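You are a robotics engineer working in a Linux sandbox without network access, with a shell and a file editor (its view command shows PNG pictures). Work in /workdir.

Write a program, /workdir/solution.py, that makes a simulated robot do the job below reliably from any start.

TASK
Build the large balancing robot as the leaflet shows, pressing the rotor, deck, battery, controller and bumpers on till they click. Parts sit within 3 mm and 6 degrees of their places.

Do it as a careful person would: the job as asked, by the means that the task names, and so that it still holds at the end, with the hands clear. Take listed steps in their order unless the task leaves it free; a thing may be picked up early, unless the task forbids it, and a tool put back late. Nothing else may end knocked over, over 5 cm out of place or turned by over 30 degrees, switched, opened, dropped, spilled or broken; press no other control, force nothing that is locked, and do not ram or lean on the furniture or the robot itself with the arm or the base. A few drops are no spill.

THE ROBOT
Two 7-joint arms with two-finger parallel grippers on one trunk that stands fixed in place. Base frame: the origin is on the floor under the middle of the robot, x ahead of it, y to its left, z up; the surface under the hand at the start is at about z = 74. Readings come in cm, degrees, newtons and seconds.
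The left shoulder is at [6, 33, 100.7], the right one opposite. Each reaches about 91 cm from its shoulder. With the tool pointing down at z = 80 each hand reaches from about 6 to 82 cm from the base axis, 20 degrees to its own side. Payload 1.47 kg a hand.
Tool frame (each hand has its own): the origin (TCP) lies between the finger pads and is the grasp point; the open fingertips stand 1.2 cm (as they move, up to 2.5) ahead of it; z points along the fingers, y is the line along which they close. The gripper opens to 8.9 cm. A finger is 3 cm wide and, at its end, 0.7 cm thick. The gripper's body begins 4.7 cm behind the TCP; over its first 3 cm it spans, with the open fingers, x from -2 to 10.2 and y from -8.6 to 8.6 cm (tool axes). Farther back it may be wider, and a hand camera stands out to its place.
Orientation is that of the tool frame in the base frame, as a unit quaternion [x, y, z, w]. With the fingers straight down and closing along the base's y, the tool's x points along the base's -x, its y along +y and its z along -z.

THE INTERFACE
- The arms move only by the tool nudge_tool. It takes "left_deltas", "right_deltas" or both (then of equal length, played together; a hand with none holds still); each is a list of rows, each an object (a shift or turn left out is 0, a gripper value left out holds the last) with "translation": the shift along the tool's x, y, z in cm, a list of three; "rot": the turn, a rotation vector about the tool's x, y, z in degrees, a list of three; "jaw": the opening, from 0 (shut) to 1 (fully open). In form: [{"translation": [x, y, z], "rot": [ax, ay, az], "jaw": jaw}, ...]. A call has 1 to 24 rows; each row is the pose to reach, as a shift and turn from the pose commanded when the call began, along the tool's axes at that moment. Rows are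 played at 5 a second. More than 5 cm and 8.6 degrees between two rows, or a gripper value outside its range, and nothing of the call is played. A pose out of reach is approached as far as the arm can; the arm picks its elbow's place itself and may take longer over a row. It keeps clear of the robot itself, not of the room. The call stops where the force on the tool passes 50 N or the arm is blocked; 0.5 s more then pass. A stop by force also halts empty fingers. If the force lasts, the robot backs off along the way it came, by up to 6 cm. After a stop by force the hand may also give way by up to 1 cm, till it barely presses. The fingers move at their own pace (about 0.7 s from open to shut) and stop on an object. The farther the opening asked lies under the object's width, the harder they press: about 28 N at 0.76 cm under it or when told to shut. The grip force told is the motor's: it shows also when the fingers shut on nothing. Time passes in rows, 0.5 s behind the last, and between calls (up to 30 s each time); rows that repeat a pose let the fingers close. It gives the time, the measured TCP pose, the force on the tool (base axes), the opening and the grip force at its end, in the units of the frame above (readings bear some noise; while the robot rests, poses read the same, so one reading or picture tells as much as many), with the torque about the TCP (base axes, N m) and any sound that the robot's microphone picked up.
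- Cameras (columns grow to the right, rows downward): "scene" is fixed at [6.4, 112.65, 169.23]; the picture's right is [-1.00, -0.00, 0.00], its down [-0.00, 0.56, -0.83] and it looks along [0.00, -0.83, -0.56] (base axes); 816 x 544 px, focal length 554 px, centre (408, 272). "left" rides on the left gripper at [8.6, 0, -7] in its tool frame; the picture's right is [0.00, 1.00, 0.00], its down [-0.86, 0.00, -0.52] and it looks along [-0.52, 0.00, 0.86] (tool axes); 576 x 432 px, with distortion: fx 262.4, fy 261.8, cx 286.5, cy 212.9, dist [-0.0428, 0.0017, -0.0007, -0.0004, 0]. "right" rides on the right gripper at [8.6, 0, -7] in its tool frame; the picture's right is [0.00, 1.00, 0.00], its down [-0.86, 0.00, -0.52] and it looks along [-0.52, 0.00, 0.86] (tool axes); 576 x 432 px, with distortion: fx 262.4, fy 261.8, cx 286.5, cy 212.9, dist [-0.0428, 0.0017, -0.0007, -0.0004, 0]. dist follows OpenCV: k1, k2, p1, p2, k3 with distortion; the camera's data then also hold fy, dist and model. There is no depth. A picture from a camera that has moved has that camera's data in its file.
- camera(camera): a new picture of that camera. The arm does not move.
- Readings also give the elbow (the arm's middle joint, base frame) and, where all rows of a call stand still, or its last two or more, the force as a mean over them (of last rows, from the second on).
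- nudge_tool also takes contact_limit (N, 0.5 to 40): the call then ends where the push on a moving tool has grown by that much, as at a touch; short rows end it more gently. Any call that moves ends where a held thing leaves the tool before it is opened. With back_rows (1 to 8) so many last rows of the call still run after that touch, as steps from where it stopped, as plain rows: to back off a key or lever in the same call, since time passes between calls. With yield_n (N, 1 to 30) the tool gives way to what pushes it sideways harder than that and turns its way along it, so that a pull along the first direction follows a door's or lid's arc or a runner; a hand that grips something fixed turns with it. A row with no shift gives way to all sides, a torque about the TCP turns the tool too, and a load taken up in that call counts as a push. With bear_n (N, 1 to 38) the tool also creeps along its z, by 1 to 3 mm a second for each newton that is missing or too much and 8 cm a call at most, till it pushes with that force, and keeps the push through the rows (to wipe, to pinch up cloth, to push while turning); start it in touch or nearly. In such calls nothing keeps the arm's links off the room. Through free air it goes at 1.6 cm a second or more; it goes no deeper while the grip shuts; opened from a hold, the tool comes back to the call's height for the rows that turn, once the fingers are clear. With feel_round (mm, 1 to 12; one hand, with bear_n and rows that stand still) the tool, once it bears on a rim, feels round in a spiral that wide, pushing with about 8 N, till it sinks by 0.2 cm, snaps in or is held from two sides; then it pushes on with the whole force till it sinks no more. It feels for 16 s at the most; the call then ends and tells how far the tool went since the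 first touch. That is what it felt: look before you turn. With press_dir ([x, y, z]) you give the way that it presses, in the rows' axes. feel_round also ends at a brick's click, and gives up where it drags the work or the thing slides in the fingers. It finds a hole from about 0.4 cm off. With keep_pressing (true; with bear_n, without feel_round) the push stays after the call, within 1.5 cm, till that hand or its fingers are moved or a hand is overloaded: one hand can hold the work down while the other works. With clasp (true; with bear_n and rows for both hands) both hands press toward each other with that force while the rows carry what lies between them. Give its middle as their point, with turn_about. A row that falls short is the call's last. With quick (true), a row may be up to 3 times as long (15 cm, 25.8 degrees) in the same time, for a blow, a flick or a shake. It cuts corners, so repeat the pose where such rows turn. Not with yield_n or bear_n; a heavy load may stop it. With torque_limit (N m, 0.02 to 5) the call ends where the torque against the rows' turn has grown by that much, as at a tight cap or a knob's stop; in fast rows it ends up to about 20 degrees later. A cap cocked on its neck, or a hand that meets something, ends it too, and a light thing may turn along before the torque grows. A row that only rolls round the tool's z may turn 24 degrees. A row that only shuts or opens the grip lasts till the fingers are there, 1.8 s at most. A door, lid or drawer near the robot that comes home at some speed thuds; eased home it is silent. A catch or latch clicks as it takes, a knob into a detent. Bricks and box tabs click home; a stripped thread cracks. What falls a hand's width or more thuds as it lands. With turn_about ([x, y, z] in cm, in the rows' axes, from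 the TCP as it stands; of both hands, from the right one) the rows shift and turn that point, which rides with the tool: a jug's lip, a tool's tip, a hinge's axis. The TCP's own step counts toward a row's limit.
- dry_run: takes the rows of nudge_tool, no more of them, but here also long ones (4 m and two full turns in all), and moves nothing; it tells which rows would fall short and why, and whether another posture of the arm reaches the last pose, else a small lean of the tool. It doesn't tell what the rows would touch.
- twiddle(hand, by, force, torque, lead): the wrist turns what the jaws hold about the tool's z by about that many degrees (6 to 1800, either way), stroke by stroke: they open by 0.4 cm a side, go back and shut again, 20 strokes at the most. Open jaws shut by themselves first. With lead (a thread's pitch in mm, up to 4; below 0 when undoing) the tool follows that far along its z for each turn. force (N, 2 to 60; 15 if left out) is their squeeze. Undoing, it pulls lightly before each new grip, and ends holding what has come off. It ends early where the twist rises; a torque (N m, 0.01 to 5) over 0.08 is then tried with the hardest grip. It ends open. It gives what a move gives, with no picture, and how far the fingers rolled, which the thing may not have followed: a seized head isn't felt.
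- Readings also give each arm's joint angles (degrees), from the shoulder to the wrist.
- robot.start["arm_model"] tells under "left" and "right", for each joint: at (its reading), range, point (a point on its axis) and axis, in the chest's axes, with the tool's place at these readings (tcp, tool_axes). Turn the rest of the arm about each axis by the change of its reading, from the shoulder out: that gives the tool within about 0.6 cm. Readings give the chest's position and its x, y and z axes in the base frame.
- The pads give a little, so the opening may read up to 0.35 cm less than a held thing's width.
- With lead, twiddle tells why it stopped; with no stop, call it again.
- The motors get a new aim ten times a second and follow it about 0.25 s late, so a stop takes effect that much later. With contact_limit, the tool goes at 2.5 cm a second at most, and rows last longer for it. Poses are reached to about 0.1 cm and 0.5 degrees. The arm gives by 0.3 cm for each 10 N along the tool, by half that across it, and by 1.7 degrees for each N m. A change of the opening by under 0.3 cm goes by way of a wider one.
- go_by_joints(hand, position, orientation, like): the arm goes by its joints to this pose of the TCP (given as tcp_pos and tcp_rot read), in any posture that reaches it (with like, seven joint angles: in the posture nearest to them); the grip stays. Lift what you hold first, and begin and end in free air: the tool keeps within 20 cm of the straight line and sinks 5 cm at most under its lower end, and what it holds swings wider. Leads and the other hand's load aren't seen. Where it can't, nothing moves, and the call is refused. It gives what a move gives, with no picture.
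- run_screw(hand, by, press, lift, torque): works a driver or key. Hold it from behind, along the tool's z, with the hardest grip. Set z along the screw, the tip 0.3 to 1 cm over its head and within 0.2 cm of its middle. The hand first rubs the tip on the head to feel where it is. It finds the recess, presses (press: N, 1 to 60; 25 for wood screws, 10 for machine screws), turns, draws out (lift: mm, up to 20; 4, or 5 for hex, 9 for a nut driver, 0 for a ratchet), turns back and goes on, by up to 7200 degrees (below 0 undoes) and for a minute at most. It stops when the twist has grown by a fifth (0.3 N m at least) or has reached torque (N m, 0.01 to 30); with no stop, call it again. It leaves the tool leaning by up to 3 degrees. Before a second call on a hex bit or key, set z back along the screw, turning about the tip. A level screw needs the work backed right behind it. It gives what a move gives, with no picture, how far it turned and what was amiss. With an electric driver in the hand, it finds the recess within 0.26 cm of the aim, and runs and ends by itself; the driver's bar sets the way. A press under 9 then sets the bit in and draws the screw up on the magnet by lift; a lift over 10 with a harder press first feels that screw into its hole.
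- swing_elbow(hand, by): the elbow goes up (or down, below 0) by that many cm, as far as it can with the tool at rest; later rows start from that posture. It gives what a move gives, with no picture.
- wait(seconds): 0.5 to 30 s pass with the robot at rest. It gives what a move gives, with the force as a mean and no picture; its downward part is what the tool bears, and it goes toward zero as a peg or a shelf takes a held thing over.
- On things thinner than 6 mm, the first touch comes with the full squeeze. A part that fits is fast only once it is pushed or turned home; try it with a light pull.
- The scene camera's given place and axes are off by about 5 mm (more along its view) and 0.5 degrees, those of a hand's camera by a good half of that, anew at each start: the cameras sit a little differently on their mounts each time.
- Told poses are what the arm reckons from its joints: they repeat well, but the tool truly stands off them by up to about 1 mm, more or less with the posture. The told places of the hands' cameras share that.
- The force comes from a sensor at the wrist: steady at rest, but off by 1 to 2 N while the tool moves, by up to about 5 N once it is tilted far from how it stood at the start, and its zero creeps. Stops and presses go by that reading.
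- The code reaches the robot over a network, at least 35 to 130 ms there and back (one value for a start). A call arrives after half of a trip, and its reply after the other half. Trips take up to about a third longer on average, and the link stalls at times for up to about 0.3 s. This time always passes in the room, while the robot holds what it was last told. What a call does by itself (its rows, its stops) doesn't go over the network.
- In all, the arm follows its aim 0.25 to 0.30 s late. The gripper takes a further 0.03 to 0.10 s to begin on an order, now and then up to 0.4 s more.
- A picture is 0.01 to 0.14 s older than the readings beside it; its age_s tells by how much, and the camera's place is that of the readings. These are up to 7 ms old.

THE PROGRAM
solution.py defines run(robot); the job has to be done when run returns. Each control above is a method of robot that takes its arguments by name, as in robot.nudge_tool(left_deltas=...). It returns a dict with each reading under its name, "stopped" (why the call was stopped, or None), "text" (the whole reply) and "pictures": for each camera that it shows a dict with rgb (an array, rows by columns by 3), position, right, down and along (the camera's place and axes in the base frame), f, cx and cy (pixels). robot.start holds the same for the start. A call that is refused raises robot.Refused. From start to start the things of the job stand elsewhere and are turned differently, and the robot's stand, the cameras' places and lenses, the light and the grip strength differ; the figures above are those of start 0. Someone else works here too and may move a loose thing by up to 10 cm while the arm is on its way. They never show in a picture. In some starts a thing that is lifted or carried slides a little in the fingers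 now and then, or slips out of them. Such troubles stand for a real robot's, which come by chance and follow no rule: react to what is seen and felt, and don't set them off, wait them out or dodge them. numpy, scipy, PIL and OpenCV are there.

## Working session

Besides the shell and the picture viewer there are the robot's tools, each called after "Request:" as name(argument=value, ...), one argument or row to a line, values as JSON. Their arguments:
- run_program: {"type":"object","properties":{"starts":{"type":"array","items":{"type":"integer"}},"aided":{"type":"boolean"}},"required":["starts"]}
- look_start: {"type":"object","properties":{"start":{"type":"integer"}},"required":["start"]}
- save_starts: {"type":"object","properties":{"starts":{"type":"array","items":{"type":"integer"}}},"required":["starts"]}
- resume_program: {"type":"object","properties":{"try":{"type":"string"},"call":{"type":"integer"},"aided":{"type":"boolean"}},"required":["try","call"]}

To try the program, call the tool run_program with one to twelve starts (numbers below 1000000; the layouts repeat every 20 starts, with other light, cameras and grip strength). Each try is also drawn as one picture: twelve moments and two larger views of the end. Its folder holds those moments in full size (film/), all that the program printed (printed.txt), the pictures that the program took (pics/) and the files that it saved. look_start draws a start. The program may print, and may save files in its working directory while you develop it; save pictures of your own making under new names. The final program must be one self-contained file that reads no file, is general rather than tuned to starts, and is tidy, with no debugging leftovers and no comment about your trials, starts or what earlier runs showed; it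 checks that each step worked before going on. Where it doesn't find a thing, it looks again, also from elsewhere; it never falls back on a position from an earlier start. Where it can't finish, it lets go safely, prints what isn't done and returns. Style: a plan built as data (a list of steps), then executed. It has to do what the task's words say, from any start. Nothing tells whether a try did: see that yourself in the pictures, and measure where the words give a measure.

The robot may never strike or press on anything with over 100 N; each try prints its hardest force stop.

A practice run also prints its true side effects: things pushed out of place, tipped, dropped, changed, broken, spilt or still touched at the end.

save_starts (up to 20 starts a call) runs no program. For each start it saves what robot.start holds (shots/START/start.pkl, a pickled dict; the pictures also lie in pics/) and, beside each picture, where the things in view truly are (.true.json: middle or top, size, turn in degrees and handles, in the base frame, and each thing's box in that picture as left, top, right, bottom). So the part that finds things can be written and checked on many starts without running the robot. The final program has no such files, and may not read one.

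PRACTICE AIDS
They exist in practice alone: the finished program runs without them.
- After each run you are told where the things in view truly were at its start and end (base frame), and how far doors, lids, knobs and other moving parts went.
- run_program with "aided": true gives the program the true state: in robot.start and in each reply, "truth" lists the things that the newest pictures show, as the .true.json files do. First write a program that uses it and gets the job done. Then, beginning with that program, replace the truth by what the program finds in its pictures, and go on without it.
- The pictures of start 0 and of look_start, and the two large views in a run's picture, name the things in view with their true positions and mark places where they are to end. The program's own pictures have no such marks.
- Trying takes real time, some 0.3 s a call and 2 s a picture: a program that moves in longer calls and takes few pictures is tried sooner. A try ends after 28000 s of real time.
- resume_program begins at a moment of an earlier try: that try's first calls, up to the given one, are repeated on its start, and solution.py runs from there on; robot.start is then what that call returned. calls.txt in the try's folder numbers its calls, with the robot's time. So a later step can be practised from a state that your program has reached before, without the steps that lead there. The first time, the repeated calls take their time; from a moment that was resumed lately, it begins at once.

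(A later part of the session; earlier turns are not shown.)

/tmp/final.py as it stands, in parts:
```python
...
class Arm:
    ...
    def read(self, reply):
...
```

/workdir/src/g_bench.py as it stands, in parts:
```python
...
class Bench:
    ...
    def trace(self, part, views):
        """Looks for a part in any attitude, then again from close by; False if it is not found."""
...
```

```bash
cd /workdir; cat dev/inject.py dev/inject2.py; sed -n 742,870p runs/030_start58/trace.txt | cut -c1-210
```

```text
# ================= dev fault injection
LAYOUTS={0:[43.6,-15.4,100.5],1:[45.5,-8.7,100.8],2:[43.9,-14.6,99.6],3:[40.9,-21.7,108.5],4:[45.0,-10.9,100.9],5:[44.3,-13.6,102.7],6:[46.2,-2.0,107.6],7:[44.9,-11.4,101.7],8:[43.6,-15.5,102.2],9:[43.4,-16.0,99.2],10:[38.4,-7.5,109.1],11:[41.7,-20.0,104.5],12:[43.1,-16.9,105.8],13:[44.3,-23.8,99.4],14:[44.1,-14.0,106.3],15:[49.0,-10.7,102.5],16:[38.4,-7.7,107.4],17:[42.4,-18.7,104.2],18:[46.0,-4.8,102.0],19:[46.3,0.6,99.0]}
ARMED=[None]
def drop(b,arm):
    log('** DROP',arm.load.kind,'from',pp(arm.load.pose))
    k={arm.name+'_deltas':[{'translation':[0,0,0],'jaw':min(1,(arm.width+0.7)/8.88)}]*4}; arm.robot.nudge_tool(**k)
    k={arm.name+'_deltas':[{'translation':[0,0,0],'jaw':0}]*3}; arm.note(arm.robot.nudge_tool(**k),arm.aim)
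_carry=Builder.carry
def carry(self,arm,T):
    if arm.load and ARMED[0]:
        (mode,val),ARMED[0]=ARMED[0],None
        if mode=='lift': arm.go(raised(arm.pose,val))
        else:
            M=T.copy(); M[:2,3]=arm.way(T)[int(29*val)]
            if not arm.reaches(at_height(M,self.passing_height(arm,M))): M[:3,:3]=arm.pose[:3,:3]
            _carry(self,arm,M)
        drop(self,arm)
    _carry(self,arm,T)
Builder.carry=carry
def true_of(kind,point):
    L=[x for n,LL in TRUTH[-8:] for x in LL if KIND.get(x['name'])==kind]
    if L:
        x=min(L,key=lambda x:np.linalg.norm(x['centre']-point)); return 'TRUE %s tilt %s yaw %s off %.2f'%(x['centre'],x['tilt'],x['yaw'],np.linalg.norm(x['centre']-point))
_fa=Builder.find_again
def find_again(self,thing):
    try: _fa(self,thing)
    finally: log('  REFOUND',thing.kind,pp(thing.pose),thing.middle(),'tilt %.0f'%thing.tilt(),true_of(thing.kind,thing.middle()),'real %.0f'%(time.time()-T0)); dump(self); snapshot(self,'found_%04d.pkl'%NCALL[0])
Builder.find_again=find_again
def _run(robot):
    import traceback
    s=min(LAYOUTS,key=lambda s:np.linalg.norm(np.subtract(LAYOUTS[s],robot.start['right_tcp_pos']))); log('layout',s)
    b=Builder(robot); steps=list(PLAN); b.survey(); b.persist(b.prepare)
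    for kind,fault in SCEN[s]:
        ARMED[0]=fault; log('==== STEP',kind,fault)
        try: steps.remove(b.build([q for q in steps if q.kind==kind])); print(kind,fault,'done')
        except Exception as e:
            print(kind,fault,'FAILED',repr(e)); log(traceback.format_exc())
            ARMED[0]=None; b.let_go()
            for t in b.scene:
                if t.kind==kind and t.origin is not None and t.base is None: t.kind='lost '+kind
    b.let_go()

def _run(robot):
    import traceback
    rnd=np.random.default_rng(SEED+int(abs(robot.start['pictures']['scene']['rgb'][::50,::50].sum())))
    b=Builder(robot); steps=list(PLAN); b.survey(); b.persist(b.prepare); skip=set()
    for kind in [q.kind for q in PLAN]:
        if kind in skip: continue
        fault=None if rnd.random()>CHANCE.get(kind,0) else ('lift',round(rnd.uniform(0,10),1)) if rnd.random()<0.3 else ('carry',round(rnd.uniform(0.05,0.95),2))
        ARMED[0]=fault; log('==== STEP',kind,fault)
        try:
            steps.remove(b.build([q for q in steps if q.kind==kind]))
            if fault: print(kind,fault,'done')
        except Exception as e:
            print(kind,fault,'FAILED',repr(e)); log(traceback.format_exc())
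            ARMED[0]=None; b.let_go()
            lost=[t for t in b.scene if t.kind==kind and t.origin is not None and t.base is None]
            for t in lost: t.kind='lost '+kind; HANDLING[t.kind]=HANDLING[kind]
            skip|={'deck':{'battery','controller'},'post':{'drive face','plain face'},'top':{'bumper'}}.get(kind,set())
    b.let_go()

_skew=Builder.skew; NSK=[0]
def skew(self,post,views):
    s=_skew(self,post,views); NSK[0]+=1
    x=[x for x in TRUTH[-1][1] if x['name']=='slotted post' and np.linalg.norm(x['centre']-post.middle())<1]
    log('  SKEW %.1f'%s,'true %.1f'%((x[0]['yaw']-yaw_of(self.floor.pose)+45)%90-45) if x else '')
    return 9 if NSK[0]<=4 and s>0.8 else s
Builder.skew=skew
== MOVE post left from (50.17 32.88 75.39 | -98.98 0.07 0.03) grip (-0.00 0.00 10.30 | 180.00 0.00 180.00) w 1.6 seat (6.50 -6.50 1.58 | 90.00 0.00 0.00) real 1719
  #505 l t=1110 joints -> [50.13, 32.89, 92.96] [ -4  -3   4 126   0  56  81] Fz 0.0 w 8.88
  #506 l t=1112 n=3 [0. 0. 0.] jaw 2.4 -> [50.14, 32.88, 92.97] F [-0.3, 1.0, 0.1] w 2.37
  #507 l t=1113 n=1 [-0.   -0.    0.02] {'lim': 6} -> [50.14, 32.88, 92.97] F [-0.2, 1.1, 0.2] w 2.37
  #508 l look
     fit post rack x1 v1 share 0.70 (56.92 31.76 73.99 | -98.68 0.07 0.03) moved [ 0.06 -0.06 -0.01 -0.    0.    0.3 ]
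     fit post x1 v1 share 0.84 (50.18 32.88 75.35 | -98.92 0.07 0.03) moved [-0.09  0.07 -0.03 -0.   -0.   -0.24]
  #509 l t=1115 n=3 [-0.    0.01  1.54] {'lim': 6} -> [50.18, 32.89, 91.41] F [0.2, 0.1, 0.0] w 2.37
  #510 l t=1117 n=7 [-0.   0.   5.2] {'lim': 5} -> [50.18, 32.84, 86.24] F [-0.2, 0.6, -0.1] w 2.37
  #511 l t=1119 n=5 [ 0.  -0.   0.6] {'lim': 4} -> [50.17, 32.86, 85.64] F [0.1, 0.6, 0.1] w 2.37
  #512 l t=1120 n=3 [0. 0. 0.] jaw 0.0 -> [50.17, 32.86, 85.64] F [0.2, 0.6, 0.1] w 1.6
  #513 l t=1122 n=6 [ 0.    0.   -2.99] {'lim': 15} -> [50.19, 32.85, 88.66] F [-0.1, 0.5, -0.5] w 1.6
  #514 l t=1124 n=5 [  0.01   0.03 -15.15] -> [50.14, 32.84, 103.75] F [-0.2, 0.5, -0.8] w 1.6
  #515 l t=1126 joints -> [53.47, 23.09, 103.8] [  4   1   8 104   0  75   5] Fz -0.5 w 1.6
  #516 l look
     fit floor x7 v1 share 0.74 (46.23 17.51 73.96 | 82.82 -0.01 -0.10) moved [-0.    0.   -0.04 -0.1  -0.01  0.26]
     hold True 0.1s shares [0.97 0.97]  vs gripped [-0.04  0.02  0.09  0.   -0.35 -0.  ] foot [-0.1   0.02  0.09]
  #517 l t=1129 n=5 [-0.02 -0.04  3.91] {'lim': 6} -> [53.5, 23.12, 99.88] F [0.0, 0.5, -0.5] w 1.6
  #518 l look
     fit floor x7 v1 share 0.77 (46.16 17.47 73.86 | 82.87 -0.06 -0.05) moved [-0.05  0.07 -0.14 -0.05 -0.06  0.05]
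     hold True 0.4s shares [0.95 0.95]  vs gripped [-0.04  0.01  0.09 -0.02 -0.3   0.01] foot [-0.09  0.02  0.09]
  #519 l t=1130 n=1 [-0.05  0.01 -0.  ] -> [53.49, 23.13, 99.9] F [0.0, 0.4, -0.4] w 1.6
  #520 l t=1131 n=1 [-0.04  0.01 -0.  ] -> [53.4, 23.12, 99.91] F [0.0, 0.5, -0.6] w 1.6
  #521 l t=1135 n=15 [-0.01  0.    1.3 ] {'lim': 4} -> [53.42, 23.11, 98.56] F [0.1, 0.8, -0.4] w 1.6
  #522 l t=1140 n=24 [-0.08  0.   11.42] {'lim': 6} -> [53.49, 23.14, 87.43] F [-1.2, 0.5, 4.6] w 1.6
  #523 l t=1141 n=4 [-0.08 -0.01  1.  ] {'lim': 6} -> [53.49, 23.13, 87.43] F [-0.3, 0.3, 0.4] w 1.6 CONTACT row 3 
  #524 l t=1143 n=4 [0. 0. 0.] {'yield_n': 1.5} -> [53.48, 23.12, 87.43] F [0.1, 0.2, 0.0] w 1.6
  #525 l t=1144 n=4 [-0.01  0.    1.  ] {'lim': 6} -> [53.5, 23.12, 87.43] F [-0.3, 0.6, 0.2] w 1.6 CONTACT row 3 
  #526 l t=1145 n=4 [0. 0. 0.] {'yield_n': 1.5} -> [53.5, 23.12, 87.43] F [-0.4, 0.7, 0.3] w 1.6
  #527 l t=1147 n=4 [-0.01  0.    1.  ] {'lim': 6} -> [53.5, 23.12, 87.43] F [-0.1, 0.6, 0.6] w 1.6 CONTACT row 3 
  #528 l t=1148 n=24 [-0.02  0.    2.2 ] {'lim': 4} -> [53.5, 23.11, 87.43] F [0.1, 0.3, 0.5] w 1.6 CONTACT row 5 
  #529 l t=1150 n=3 [0. 0. 0.] jaw 2.4 -> [53.5, 23.12, 87.42] F [0.1, 0.4, 0.1] w 2.43
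  #530 l t=1151 n=6 [-0.    0.   -8.23] -> [53.39, 23.17, 95.67] F [-0.1, 0.4, -0.2] w 2.43
  #531 l look
     fit floor x8 v1 share 0.74 (46.18 17.49 73.88 | 82.79 0.01 -0.09) moved [ 0.02 -0.02 -0.12 -0.09  0.01 -0.07]
     fit post x1 v1 share 0.68 (53.41 23.14 76.05 | 172.77 0.24 0.04) moved [ 0.03 -0.    0.58  0.03  0.16 -0.02]
!!  Setback the post does not seem to sit in its seat
  #532 l t=1155 joints -> [53.39, 23.14, 104.05] [  6   1   5 104   0  75 135] Fz -0.4 w 2.43
  #533 l t=1157 n=3 [0. 0. 0.] jaw 8.9 -> [53.38, 23.14, 104.05] F [0.1, 0.7, -0.2] w 8.88
  #534 l look
  #535 l t=1160 joints -> [53.38, 23.14, 104.05] [  6   1   6 104   0  75  45] Fz -0.6 w 8.88
  #536 l look
  #537 l t=1162 joints -> [53.4, 23.17, 104.0] [  5   1   6 104   0  75 -45] Fz 0.0 w 8.88
  #538 l look
  #539 l t=1165 joints -> [53.4, 23.14, 104.05] [   5    1    7  104    0   76 -135] Fz 0.1 w 8.88
  #540 l look
  found floor share 0.76 (46.23 17.51 73.90 | 82.81 0.02 -0.10) scores [1]
  found top share 0.94 (68.67 -31.75 74.05 | -48.47 -0.01 0.01) scores [1]
  found face rack share 0.62 (47.27 47.83 73.92 | -75.51 0.01 -0.00) scores [1]
  found post rack share 0.85 (56.93 31.79 73.99 | -99.01 0.07 0.03) scores [1]
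  found leaflet share 0.93 (73.84 6.54 74.01 | -92.49 -0.02 0.02) scores [1]
  found bumper share 0.79 (63.43 16.62 74.00 | -128.82 0.00 0.00) scores [1]
  found bumper share 0.69 (64.23 5.82 74.00 | -108.57 0.00 0.00) scores [1]
  LOCATE post share 0.76 (53.42 23.18 77.07 | -95.31 0.28 -0.84) middle [53.51 23.14 83.11] views [534, 536, 538, 540]
  #541 l t=1178 joints -> [53.49, 23.15, 95.97] [   5    4    7  114    0   63 -135] Fz 0.0 w 8.88
  #542 l look
  #543 l t=1180 joints -> [53.49, 23.16, 96.0] [  7   3   5 114   0  62 -45] Fz 0.1 w 8.88
  #544 l look
  #545 l t=1183 joints -> [53.48, 23.18, 96.0] [  9   3   3 114   0  62  45] Fz -0.2 w 8.88
  #546 l look
  #547 l t=1186 joints -> [53.47, 23.08, 96.0] [ 11   3   1 114   0  62 135] Fz 0.1 w 8.88
  #548 l look
  LOCATE post share 0.79 (53.47 23.13 77.09 | -94.71 0.03 -0.57) middle [53.53 23.13 83.14] views [542, 544, 546, 548]
  REFOUND post (53.47 23.13 77.09 | -94.71 0.03 -0.57) [53.53 23.13 83.14] tilt 1 TRUE [53.6, 23.1, 83.2] tilt 0 yaw 173.0 off 0.10 real 1869
== MOVE post left from (53.47 23.13 77.09 | -94.71 0.03 -0.57) grip (0.00 0.00 10.30 | 90.00 0.00 180.00) w 1.6 seat (6.50 -6.50 1.58 | 180.00 0.00 0.00) real 1870
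  #549 l t=1197 joints -> [53.67, 23.1, 94.69] [  7   5   5 114   0  61   7] Fz -0.1 w 8.88
  #550 l t=1199 n=3 [0. 0. 0.] jaw 2.4 -> [53.66, 23.1, 94.68] F [0.0, 0.8, -0.1] w 2.37
  #551 l t=1199 n=1 [0. 0. 0.] {'lim': 6} -> [53.66, 23.11, 94.68] F [0.1, 0.6, -0.1] w 2.37
  #552 l look
     fit post x1 v1 share 0.79 (53.22 23.14 77.03 | -97.15 -0.16 -1.35) moved [ 0.01 -0.25 -0.06 -0.79 -0.14 -2.44]
  #553 l t=1201 n=3 [-0.03 -0.02  1.57] {'lim': 6} -> [53.6, 23.14, 93.12] F [-0.2, 0.5, 0.3] w 2.37
  #554 l t=1204 n=7 [-0.  -0.   5.2] {'lim': 5} -> [53.48, 23.12, 87.93] F [-0.2, 0.7, -0.2] w 2.37
  #555 l t=1205 n=6 [0.  0.  0.6] {'lim': 4} -> [53.43, 23.11, 87.34] F [0.1, 0.6, 0.0] w 2.37
  #556 l t=1207 n=3 [0. 0. 0.] jaw 0.0 -> [53.44, 23.11, 87.35] F [0.0, 0.9, 0.0] w 1.6
  #557 l t=1209 n=7 [-0.07  0.01 -3.03] {'lim': 15} -> [53.43, 23.13, 90.31] F [0.1, 0.4, -1.2] w 1.6
  #558 l t=1210 n=5 [ -0.35   0.05 -13.49] -> [53.42, 23.14, 103.82] F [0.0, 0.5, -1.0] w 1.6
  #559 l t=1211 joints -> [53.4, 23.16, 103.85] [ 12   1   0 104   0  75   4] Fz -0.7 w 1.6
  #560 l look
     fit floor x7 v1 share 0.73 (46.22 17.50 73.94 | 82.89 -0.01 -0.08) moved [-0.01  0.   -0.06 -0.08 -0.01  0.08]
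     hold True 0.0s shares [0.95 0.95]  vs gripped [ 0.04  0.   -0.02  0.04  0.57  0.01] foot [ 0.14 -0.   -0.02]
  #561 l t=1214 n=6 [-0.05  0.    4.05] {'lim': 6} -> [53.37, 23.16, 99.74] F [0.2, 0.5, -0.8] w 1.6
  #562 l look
     fit floor x7 v1 share 0.76 (46.12 17.48 73.85 | 82.95 -0.07 -0.02) moved [-0.03  0.1  -0.15 -0.02 -0.07  0.05]
     hold True 0.5s shares [0.92 0.92]  vs gripped [ 0.03  0.01 -0.02  0.05  0.42 -0.01] foot [ 0.11 -0.   -0.02]
  #563 l t=1216 n=1 [ 0.    0.03 -0.  ] -> [53.37, 23.13, 99.76] F [0.3, 0.4, -0.7] w 1.6
  #564 l t=1219 n=14 [0.01 0.   1.29] {'lim': 4} -> [53.37, 23.11, 98.47] F [0.1, 0.5, -0.5] w 1.6
  #565 l t=1225 n=24 [ 0.12  0.03 11.42] {'lim': 6} -> [53.41, 23.1, 87.36] F [-0.4, 0.5, 0.5] w 1.6 CONTACT row 24
  #566 l t=1226 n=4 [0. 0. 0.] {'yield_n': 1.5} -> [53.41, 23.1, 87.36] F [-0.1, 0.7, 0.3] w 1.6
  #567 l t=1227 n=4 [0.01 0.   1.01] {'lim': 6} -> [53.41, 23.1, 87.36] F [-0.4, 1.0, 0.3] w 1.6 CONTACT row 3 
  #568 l t=1229 n=4 [0. 0. 0.] {'yield_n': 1.5} -> [53.41, 23.1, 87.36] F [-0.6, 1.0, 0.2] w 1.6
  #569 l t=1230 n=4 [0.01 0.   1.01] {'lim': 6} -> [53.41, 23.1, 87.36] F [-0.2, 1.2, 0.1] w 1.6 CONTACT row 3 
  #570 l t=1231 n=24 [0.03 0.   2.21] {'lim': 4} -> [53.41, 23.1, 87.36] F [-0.2, 1.0, 0.3] w 1.6 CONTACT row 5 
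  #571 l t=1233 n=3 [0. 0. 0.] jaw 2.4 -> [53.41, 23.1, 87.36] F [0.1, 0.8, -0.2] w 2.43
  #572 l t=1235 n=6 [ 0.   0.  -8.3] -> [53.47, 23.15, 95.67] F [0.0, 0.9, -0.6] w 2.43
  #573 l look
     fit floor x8 v1 share 0.74 (46.21 17.50 73.91 | 82.71 0.01 -0.13) moved [ 0.03 -0.08 -0.09 -0.13  0.01 -0.24]
     fit post x1 v1 share 0.68 (53.43 23.13 76.13 | -97.19 -0.04 0.35) moved [ 0.   -0.05  0.63  0.22 -0.03  0.1 ]
!!  Setback the post does not seem to sit in its seat
  #574 l t=1239 joints -> [53.43, 23.11, 104.01] [ 13   1  -1 104   0  75 135] Fz 0.2 w 2.43
  #575 l t=1240 n=3 [0. 0. 0.] jaw 8.9 -> [53.42, 23.11, 104.01] F [-0.1, 0.7, 0.2] w 8.88
  #576 l look
  #577 l t=1243 joints -> [53.43, 23.13, 104.01] [ 12   1   0 104   0  75  45] Fz 0.1 w 8.88
  #578 l look
  #579 l t=1246 joints -> [53.44, 23.13, 104.04] [ 11   1   1 104   0  76 -45] Fz -0.3 w 8.88
  #580 l look
  #581 l t=1248 joints -> [53.44, 23.14, 104.03] [  10    1    2  104    0   75 -135] Fz -0.1 w 8.88
  #582 l look
  found floor share 0.77 (46.23 17.52 73.92 | 82.81 0.02 -0.14) scores [1]
  found top share 0.95 (68.67 -31.75 74.05 | -48.55 -0.01 0.01) scores [1]
  found face rack share 0.60 (47.26 47.85 73.91 | -75.56 0.01 -0.00) scores [1]
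  found post rack share 0.85 (56.93 31.80 74.00 | -99.01 0.07 0.03) scores [1]
  found leaflet share 0.91 (73.84 6.55 74.01 | -92.50 -0.02 0.02) scores [1]
  found bumper share 0.79 (63.44 16.64 74.00 | -139.17 0.00 0.00) scores [1]
  found bumper share 0.67 (64.23 5.82 74.00 | -109.66 0.00 0.00) scores [1]
  LOCATE post share 0.74 (53.48 23.17 77.09 | 85.19 -0.23 0.52) middle [53.53 23.14 83.14] views [576, 578, 580, 582]
  #583 l t=1260 joints -> [53.49, 23.13, 95.99] [  10    3    2  114    0   62 -135] Fz 0.2 w 8.88
  #584 l look
  #585 l t=1263 joints -> [53.54, 23.14, 96.0] [ 12   4   0 114   0  63 -45] Fz -0.2 w 8.88
  #586 l look
  #587 l t=1266 joints -> [53.55, 23.16, 95.99] [ 14   4  -2 114   0  63  45] Fz -0.3 w 8.88
  #588 l look
  #589 l t=1268 joints -> [53.54, 23.14, 95.99] [ 15   3  -4 114   0  62 135] Fz -0.2 w 8.88
  #590 l look
  LOCATE post share 0.80 (53.54 23.13 77.11 | -94.64 0.07 -0.25) middle [53.57 23.13 83.16] views [584, 586, 588, 590]
  REFOUND post (53.54 23.13 77.11 | -94.64 0.07 -0.25) [53.57 23.13 83.16] tilt 0 TRUE [53.6, 23.1, 83.2] tilt 0 yaw 173.0 off 0.06 real 2013
== MOVE post left from (53.54 23.13 77.11 | -94.64 0.07 -0.25) grip (0.00 0.00 10.30 | 90.00 0.00 180.00) w 1.6 seat (6.50 -6.50 1.58 | 180.00 0.00 0.00) real 2013
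  #591 l t=1280 joints -> [53.6, 23.12, 94.67] [ 11   4   1 115   0  61   7] Fz -0.3 w 8.88
  #592 l t=1282 n=3 [0. 0. 0.] jaw 2.4 -> [53.61, 23.12, 94.69] F [0.0, 0.5, -0.2] w 2.37
  #593 l t=1283 n=1 [0. 0. 0.] {'lim': 6} -> [53.61, 23.12, 94.69] F [0.1, 0.5, 0.0] w 2.37
```

```bash
cd /workdir; sed -n 694,741p runs/030_start58/trace.txt | grep -v 'look$' | cut -c1-200 | grep -v '  found'; cd dev; python show.py 030_start58 2 800 534 538 542 546; sed -n 466,590p ../runs/030_start63/trace.txt | grep -v 'look$' | cut -c1-200 | grep -v '  found'| grep -v joints
```

```text
==== STEP post ('carry', 0.31)
== MOVE post left from (54.73 32.15 75.39 | -98.88 0.07 0.04) grip (0.00 0.00 10.30 | 90.00 0.00 180.00) w 1.6 seat (6.50 -6.50 1.58 | 180.00 0.00 0.00) real 1630
  #473 r t=1045 joints -> [32.01, -51.96, 106.05] [-35 -31  -1 130  -1  81   1] Fz 0.3 w 2.43
  #474 l t=1047 joints -> [54.72, 32.15, 93.01] [ -6   6   7 117  -1  58  -7] Fz 0.1 w 2.64
  #475 l t=1049 n=3 [0. 0. 0.] jaw 2.4 -> [54.71, 32.15, 93.01] F [0.2, 0.5, 0.1] w 2.43
  #476 l t=1050 n=1 [-0.    0.    0.02] {'lim': 6} -> [54.72, 32.15, 93.02] F [0.1, 0.5, 0.0] w 2.43
     fit post rack x1 v1 share 0.85 (56.97 31.79 74.00 | -98.99 0.07 0.04) moved [ 0.01 -0.04  0.01  0.    0.   -0.1 ]
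     fit post x1 v1 share 0.85 (54.65 32.16 75.39 | -99.29 0.07 0.04) moved [-0.01 -0.04 -0.01  0.   -0.   -0.3 ]
  #478 l t=1051 n=3 [-0.08 -0.    1.5 ] {'lim': 6} -> [54.62, 32.15, 91.49] F [0.4, 0.6, -0.1] w 2.43
  #479 l t=1054 n=7 [-0.   0.   5.2] {'lim': 5} -> [54.6, 32.17, 86.27] F [0.4, 0.9, -0.1] w 2.43
  #480 l t=1056 n=5 [0.  0.  0.6] {'lim': 4} -> [54.66, 32.16, 85.69] F [0.1, 0.9, -0.2] w 2.43
  #481 l t=1057 n=3 [0. 0. 0.] jaw 0.0 -> [54.66, 32.16, 85.69] F [0.3, 0.6, 0.0] w 1.6
  #482 l t=1059 n=7 [ 0. -0. -3.] {'lim': 15} -> [54.59, 32.18, 88.71] F [-0.1, 0.8, -0.5] w 1.6
  #483 l t=1060 n=5 [ -0.05  -0.04 -15.11] -> [54.6, 32.13, 103.78] F [-0.1, 0.9, -1.0] w 1.6
  #484 l t=1062 joints -> [54.54, 29.64, 103.75] [ -4   2   8 104   0  75  -3] Fz -0.5 w 1.6
** DROP post from (54.51 29.62 93.45 | -97.34 -0.13 -0.08)
  #485 l t=1063 n=4 [0 0 0] jaw 2.3 -> [54.53, 29.72, 103.77] F [0.2, 0.6, 0.1] w 2.32 heard: thud
  #486 l t=1064 n=3 [0 0 0] jaw 0.0 -> [54.53, 29.72, 103.77] F [0.0, 0.5, 0.0] w 0.0
!!  Setback the post left the fingers
  #487 l t=1066 n=3 [ 0.02 -0.06 -5.28] -> [54.49, 29.72, 109.06] F [-0.2, 0.4, 0.1] w 0.0
  #488 l t=1069 joints -> [54.47, 29.72, 109.07] [  -5    2    9   95    0   84 -135] Fz -0.2 w 0.0
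  #489 l t=1071 n=3 [0. 0. 0.] jaw 8.9 -> [54.47, 29.71, 109.06] F [0.2, 0.6, -0.2] w 8.88
  #491 l t=1073 joints -> [54.5, 29.67, 109.07] [ -4   2   8  94   0  84 -44] Fz -0.1 w 8.88
  #493 l t=1076 joints -> [54.52, 29.71, 109.09] [-2  2  6 95  0 84 45] Fz 0.0 w 8.88
  #495 l t=1079 joints -> [54.48, 29.75, 109.04] [ -1   2   5  95   0  84 135] Fz -0.2 w 8.88
  LOCATE post share 0.64 (53.14 28.57 74.63 | 63.99 -57.44 15.74) middle [52.46 23.44 77.77] views [490, 492, 494, 496]
  #497 l t=1089 joints -> [52.45, 23.43, 109.1] [  3  -1   9  97   0  83 135] Fz 0.0 w 8.88
  #499 l t=1091 joints -> [52.44, 23.46, 109.07] [ 4  0  8 97  0 84 45] Fz 0.0 w 8.88
  #501 l t=1094 joints -> [52.42, 23.42, 109.07] [  4  -1   8  97   0  84 -45] Fz -0.1 w 8.88
  #503 l t=1096 joints -> [52.45, 23.51, 109.09] [   4   -1    7   98    0   83 -135] Fz -0.2 w 8.88
  LOCATE post share 0.58 (51.75 18.34 81.00 | -114.84 57.55 165.47) middle [52.45 23.46 77.86] views [498, 500, 502, 504]
  REFOUND post (53.15 28.58 74.71 | -7.77 0.00 58.71) [52.45 23.46 77.86] tilt 59 TRUE [52.5, 23.4, 77.8] tilt 60 yaw -117.0 off 0.10 real 1716
==== STEP post ('carry', 0.67)
== MOVE post left from (57.66 15.42 75.41 | -88.08 0.03 0.01) grip (-0.00 0.00 10.30 | 180.00 0.00 180.00) w 1.6 seat (6.50 6.50 1.58 | 180.00 0.00 0.00) real 1112
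  #327 l t=703 n=3 [0. 0. 0.] jaw 2.4 -> [57.6, 15.41, 93.0] F [-0.1, 0.0, 0.0] w 2.44
  #328 l t=704 n=1 [-0.   -0.    0.01] {'lim': 6} -> [57.61, 15.41, 93.01] F [-0.1, 0.0, -0.1] w 2.44
     fit post rack x1 v1 share 0.74 (59.92 15.50 74.00 | -87.91 0.03 0.00) moved [-0.01 -0.03 -0.01 -0.    0.    0.17]
     fit post x1 v1 share 0.85 (57.67 15.45 75.39 | -87.65 0.03 0.00) moved [-0.03  0.04 -0.   -0.    0.    0.26]
  #330 l t=705 n=3 [0.02 0.01 1.52] {'lim': 6} -> [57.61, 15.45, 91.46] F [-0.1, 0.0, 0.1] w 2.44
  #331 l t=708 n=7 [0.  0.  5.2] {'lim': 5} -> [57.64, 15.44, 86.31] F [-0.2, 0.0, 0.1] w 2.44
  #332 l t=710 n=5 [ 0.  -0.   0.6] {'lim': 4} -> [57.66, 15.42, 85.7] F [-0.1, -0.1, 0.1] w 2.44
  #333 l t=711 n=3 [0. 0. 0.] jaw 0.0 -> [57.65, 15.42, 85.7] F [-0.5, -0.2, 0.3] w 1.59
  #334 l t=713 n=7 [ 0.    0.   -3.01] {'lim': 15} -> [57.67, 15.48, 88.73] F [-0.3, 0.2, -0.6] w 1.59
  #335 l t=715 n=5 [  0.05   0.   -15.11] -> [57.64, 15.47, 103.81] F [-0.1, -0.2, -0.9] w 1.59
** DROP post from (57.56 3.27 93.51 | 80.67 -0.13 0.01)
  #337 l t=721 n=4 [0 0 0] jaw 2.3 -> [57.56, 3.27, 103.81] F [-0.1, 0.0, 0.1] w 2.32 heard: thud
  #338 l t=722 n=3 [0 0 0] jaw 0.0 -> [57.56, 3.27, 103.81] F [-0.1, 0.0, 0.1] w 0.0
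!!  Setback the post left the fingers
  #339 l t=724 n=3 [-0.    0.03 -5.3 ] -> [57.54, 3.21, 109.11] F [-0.3, -0.1, -0.1] w 0.0
  #341 l t=727 n=3 [0. 0. 0.] jaw 8.9 -> [55.82, 4.28, 109.11] F [-0.2, -0.1, -0.2] w 8.87
  LOCATE post share 0.30 (57.94 0.91 74.24 | -88.46 -85.38 -6.58) middle [58.47  6.92 74.73] views [342, 344, 346, 348]
  LOCATE post share 0.44 (57.83 1.04 74.47 | -9.62 -0.74 -87.08) middle [58.83  7.   74.78] views [350, 352, 354, 356]
  #359 r t=767 n=3 [0. 0. 0.] jaw 8.9 -> [47.0, -23.99, 106.98] F [0.1, 0.9, -0.1] w 8.87
  LOCATE post share 0.27 (55.20 -7.52 78.06 | 173.17 7.41 82.71) middle [55.81 -1.55 78.82] views [360, 362, 364, 366, 369, 371, 373, 375]
  LOCATE post share 0.15 (54.94 15.65 80.94 | 131.81 63.04 -149.01) middle [55.7  10.13 78.59] views [378, 380, 382, 384, 387, 389, 391, 393]
  REFOUND post (57.56 3.27 93.50 | 80.34 -0.13 0.01) [57.56  3.26 99.55] tilt 0 TRUE [56.0, 3.5, 81.7] tilt 15 yaw 82.0 off 17.92 real 1324
Traceback (most recent call last):
  File "solution.py", line 2167, in _run
    steps.remove(b.build([q for q in steps if q.kind==kind]))
                 ~~~~~~~^^^^^^^^^^^^^^^^^^^^^^^^^^^^^^^^^^^^
  File "solution.py", line 1985, in build
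    if not self.persist(advance):
           ~~~~~~~~~~~~^^^^^^^^^
  File "solution.py", line 1954, in persist
    self.find_again(missing[-1])
    ~~~~~~~~~~~~~~~^^^^^^^^^^^^^
  File "solution.py", line 2141, in find_again
    try: _fa(self,thing)
         ~~~^^^^^^^^^^^^
  File "solution.py", line 1333, in find_again
    raise Unfinished(f'the {thing.kind} is not to be found again')
<run_path>.Unfinished: the post is not to be found again

==== STEP top None
  #395 l t=852 n=2 [-0.06 -0.01 -3.11] -> [31.96, 51.95, 109.1] F [0.1, -0.2, -0.1] w 8.87
```

View /workdir/v/m.png

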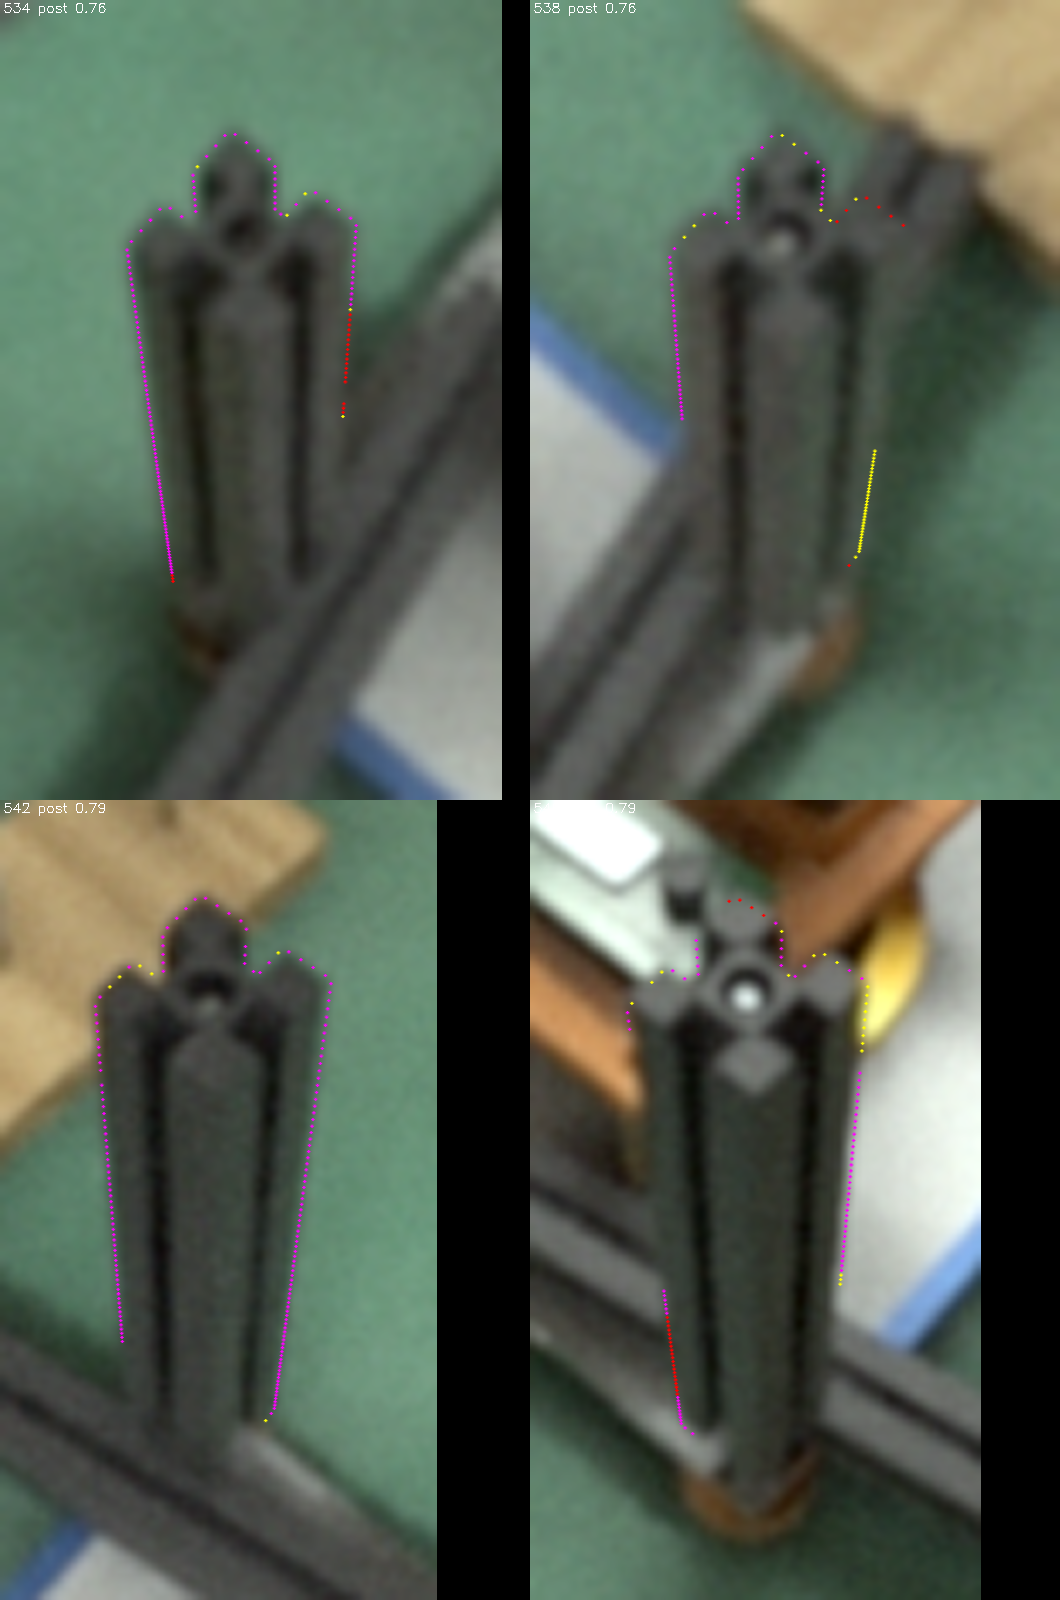

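```bash
cd /workdir; python - <<'E'
import glob,re
for f in sorted(glob.glob('runs/0[1-3]*/trace.txt')):
    L=open(f).read().split('\n')
    n=sum(l.startswith('== MOVE') for l in L); out=[]
    for i,l in enumerate(L):
        if l.startswith('!!') and 'left the fingers' in l and not any('** DROP' in x for x in L[i-4:i]):
            out.append(i)
    if n: print(f.split('/')[1],'moves',n,'real slip-outs',len(out))
    for i in out:
        print('   ',L[i])
        for x in L[i-4:i]: print('       ',x[:170])
E
```

```text
015_start0 moves 7 real slip-outs 1
    !!  Setback the post left the fingers
          #178 l t=356 n=6 [0.03 0.01 4.73] {'lim': 5} -> [43.01, 18.26, 87.23] F [0.2, -0.2, 0.3] w 3.24
          #179 l t=358 n=3 [0. 0. 0.] jaw 0.0 -> [43.01, 18.27, 87.24] F [0.0, 0.2, 0.5] w 1.59
          #180 l t=360 n=7 [ 0.01  0.02 -3.  ] {'lim': 15} -> [42.95, 18.28, 90.21] F [0.1, -0.1, -0.1] w 1.59
          #181 l t=361 n=5 [  0.05   0.07 -12.16] -> [43.03, 18.21, 102.39] F [0.1, 0.0, 0.3] w 0.0 heard: thud
015_start5 moves 20 real slip-outs 0
015_start8 moves 4 real slip-outs 0
017_start0 moves 24 real slip-outs 0
017_start13 moves 27 real slip-outs 0
017_start3 moves 25 real slip-outs 0
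019_start0 moves 6 real slip-outs 0
019_start2 moves 11 real slip-outs 0
019_start6 moves 9 real slip-outs 0
020_start21 moves 22 real slip-outs 0
020_start35 moves 25 real slip-outs 1
    !!  Setback the battery left the fingers
          #105 r t=256 n=3 [0. 0. 0.] jaw 0.0 -> [64.92, -25.43, 80.05] F [-0.3, -0.1, 0.3] w 2.01
          #106 r t=258 n=6 [-0.  0. -3.] {'lim': 15} -> [64.94, -25.41, 83.09] F [-0.2, -0.1, -0.6] w 2.01
          #107 r t=260 n=6 [  0.02   0.02 -16.55] -> [64.91, -25.42, 99.62] F [-0.1, -0.3, -0.8] w 2.01
          #108 r t=262 joints -> [51.15, 10.62, 99.59] [ 43  32   2  67  -1  80 -31] Fz 0.1 w 0.0 heard: thud stopped (right hand): the held thing left the tool; the commanded po
020_start39 moves 23 real slip-outs 1
    !!  Setback the top left the fingers
          #386 l t=792 n=3 [0. 0. 0.] jaw 0.0 -> [64.71, 1.08, 76.99] F [-1.1, 0.0, 2.7] w 2.57
          #387 l t=794 n=7 [ 0.   -0.   -3.02] {'lim': 15} -> [64.75, 1.07, 80.0] F [0.3, -0.4, -1.8] w 2.57
          #388 l t=796 n=6 [  0.03  -0.   -16.2 ] -> [64.68, 1.03, 96.18] F [-0.2, 0.1, -1.4] w 2.57
          #389 l t=798 joints -> [59.18, 22.43, 96.27] [ 12  14   0 100   0  65  17] Fz -0.1 w 0.0 heard: thud stopped (left hand): the held thing left the tool; the commanded po
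021_start44 moves 32 real slip-outs 1
    !!  Setback the plain face left the fingers
          #483 l t=1040 n=6 [-0.   0.   0.6] {'lim': 4} -> [44.71, 46.95, 85.96] F [-0.3, 0.0, 0.3] w 1.09
          #484 l t=1042 n=3 [0. 0. 0.] jaw 0.0 -> [44.67, 46.95, 85.96] F [-1.6, 0.9, 0.4] w 0.27
          #485 l t=1044 n=6 [ 0.    0.03 -2.97] {'lim': 15} -> [44.67, 46.92, 88.98] F [0.0, 0.3, -0.7] w 0.27
          #486 l t=1046 n=5 [ -0.01   0.15 -15.44] -> [44.65, 46.95, 104.37] F [0.0, 0.2, -0.1] w 0.0
021_start47 moves 31 real slip-outs 0
021_start49 moves 53 real slip-outs 2
    !!  Setback the post left the fingers
          #325 r t=710 n=4 [0.  0.  2.1] {'lim': 5} -> [37.96, 12.38, 87.97] F [-0.2, -0.1, 0.4] w 2.63
          #326 r t=712 n=5 [-0.  -0.   0.6] {'lim': 4} -> [37.99, 12.38, 87.37] F [-0.3, -0.3, 0.2] w 2.63
          #327 r t=713 n=3 [0. 0. 0.] jaw 0.0 -> [37.98, 12.38, 87.37] F [0.0, -0.3, 0.3] w 1.59
          #328 r t=715 n=6 [-0.   -0.   -2.99] {'lim': 15} -> [37.92, 12.4, 90.37] F [-0.3, 0.1, 0.1] w 0.0
    !!  Setback the bumper left the fingers
          #927 r t=2015 n=6 [0.  0.  0.6] {'lim': 4} -> [44.66, -42.64, 76.64] F [0.2, -0.2, 0.2] w 3.0
          #928 r t=2016 n=3 [0. 0. 0.] jaw 0.0 -> [44.65, -42.64, 76.63] F [0.1, -0.3, 0.2] w 2.15
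          #929 r t=2018 n=6 [ 0.    0.   -2.99] {'lim': 15} -> [44.72, -42.62, 79.68] F [-0.1, -0.2, 0.1] w 2.04
          #930 r t=2019 n=2 [ 0.05 -0.02 -3.45] -> [44.77, -42.64, 81.92] F [0.4, 0.4, 0.9] w 0.0 stopped in row 2 (right hand): the held thing left the tool; the commanded pose 
022_start45 moves 16 real slip-outs 0
022_start46 moves 23 real slip-outs 1
    !!  Setback the top left the fingers
          #183 r t=379 n=3 [0. 0. 0.] jaw 0.0 -> [46.97, -16.03, 76.97] F [0.8, 0.8, -0.2] w 2.6
          #184 r t=381 n=7 [-0.    0.   -3.06] {'lim': 15} -> [46.98, -16.07, 79.97] F [0.2, -0.2, -1.9] w 2.6
          #185 r t=383 n=6 [  0.02   0.05 -16.23] -> [46.91, -16.09, 96.19] F [0.4, -0.1, -1.5] w 2.6
          #186 r t=385 joints -> [48.29, 7.22, 96.95] [ 42  22   2  87   0  71 -24] Fz -0.7 w 0.0 heard: thud stopped (right hand): the held thing left the tool; the commanded po
022_start56 moves 19 real slip-outs 0
027_start28 moves 20 real slip-outs 0
027_start30 moves 18 real slip-outs 0
027_start31 moves 22 real slip-outs 2
    !!  Setback the drive face left the fingers
          #331 l t=696 n=4 [-0.    0.    2.89] {'lim': 5} -> [44.47, 30.31, 88.24] F [0.5, 0.5, 1.0] w 1.08
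          #332 l t=698 n=6 [0.  0.  0.6] {'lim': 4} -> [44.47, 30.31, 87.63] F [0.3, 0.6, 1.1] w 1.08
          #333 l t=700 n=3 [0. 0. 0.] jaw 0.0 -> [44.47, 30.31, 87.63] F [0.5, 0.4, 1.0] w 0.27
          #334 l t=702 n=7 [ 0.    0.05 -3.02] {'lim': 15} -> [44.51, 30.32, 90.63] F [0.2, 0.3, 0.9] w 0.0
    !!  Setback the plain face left the fingers
          #411 l t=868 n=6 [ 0.  -0.   0.6] {'lim': 4} -> [39.79, 33.08, 85.96] F [0.6, -0.1, 1.5] w 1.08
          #412 l t=869 n=3 [0. 0. 0.] jaw 0.0 -> [39.77, 33.09, 86.02] F [0.4, 0.2, 1.4] w 0.27
          #413 l t=871 n=7 [ 0.    0.02 -3.01] {'lim': 15} -> [39.8, 33.07, 89.0] F [0.3, 0.0, 0.5] w 0.27
          #414 l t=873 n=5 [  0.01   0.09 -15.44] -> [39.75, 33.03, 104.49] F [0.4, 0.1, 1.4] w 0.0 stopped in row 5 (left hand): the held thing left the tool; the commanded pose
027_start32 moves 20 real slip-outs 0
027_start34 moves 18 real slip-outs 0
027_start37 moves 17 real slip-outs 0
030_start58 moves 40 real slip-outs 0
030_start62 moves 47 real slip-outs 1
    !!  Setback the deck left the fingers
          #61 l t=157 n=3 [0.   0.   1.95] {'lim': 5} -> [51.52, 8.44, 77.51] F [0.4, 0.2, 0.3] w 4.73
          #62 l t=159 n=5 [ 0.  -0.   0.6] {'lim': 4} -> [51.55, 8.41, 77.0] F [0.0, 0.2, 0.0] w 4.73
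          #63 l t=160 n=3 [0. 0. 0.] jaw 0.0 -> [51.56, 8.45, 76.96] F [-0.4, 0.3, 0.1] w 3.92
          #64 l t=163 n=7 [ 0.    0.   -3.02] {'lim': 15} -> [51.54, 8.43, 79.99] F [0.4, 0.4, 0.0] w 0.0 stopped in row 7 (left hand): the held thing left the tool; the commande
030_start63 moves 24 real slip-outs 0
030_start72 moves 36 real slip-outs 0
030_start76 moves 45 real slip-outs 1
    !!  Setback the drive face left the fingers
          #593 l t=1344 n=6 [0.  0.  0.6] {'lim': 4} -> [45.78, 38.7, 78.91] F [2.6, -0.9, 2.0] w 2.25
          #594 l t=1345 n=3 [0. 0. 0.] jaw 0.0 -> [45.76, 38.68, 78.85] F [2.6, -0.7, 2.3] w 1.2
          #595 l t=1347 n=6 [ 0.01  2.6  -1.48] {'lim': 15} -> [45.88, 38.7, 81.84] F [4.4, -0.6, -2.9] w 1.23
          #596 l t=1349 n=6 [ 0.06 14.93 -8.61] -> [45.92, 38.71, 99.09] F [2.2, -0.6, -0.6] w 0.27
```

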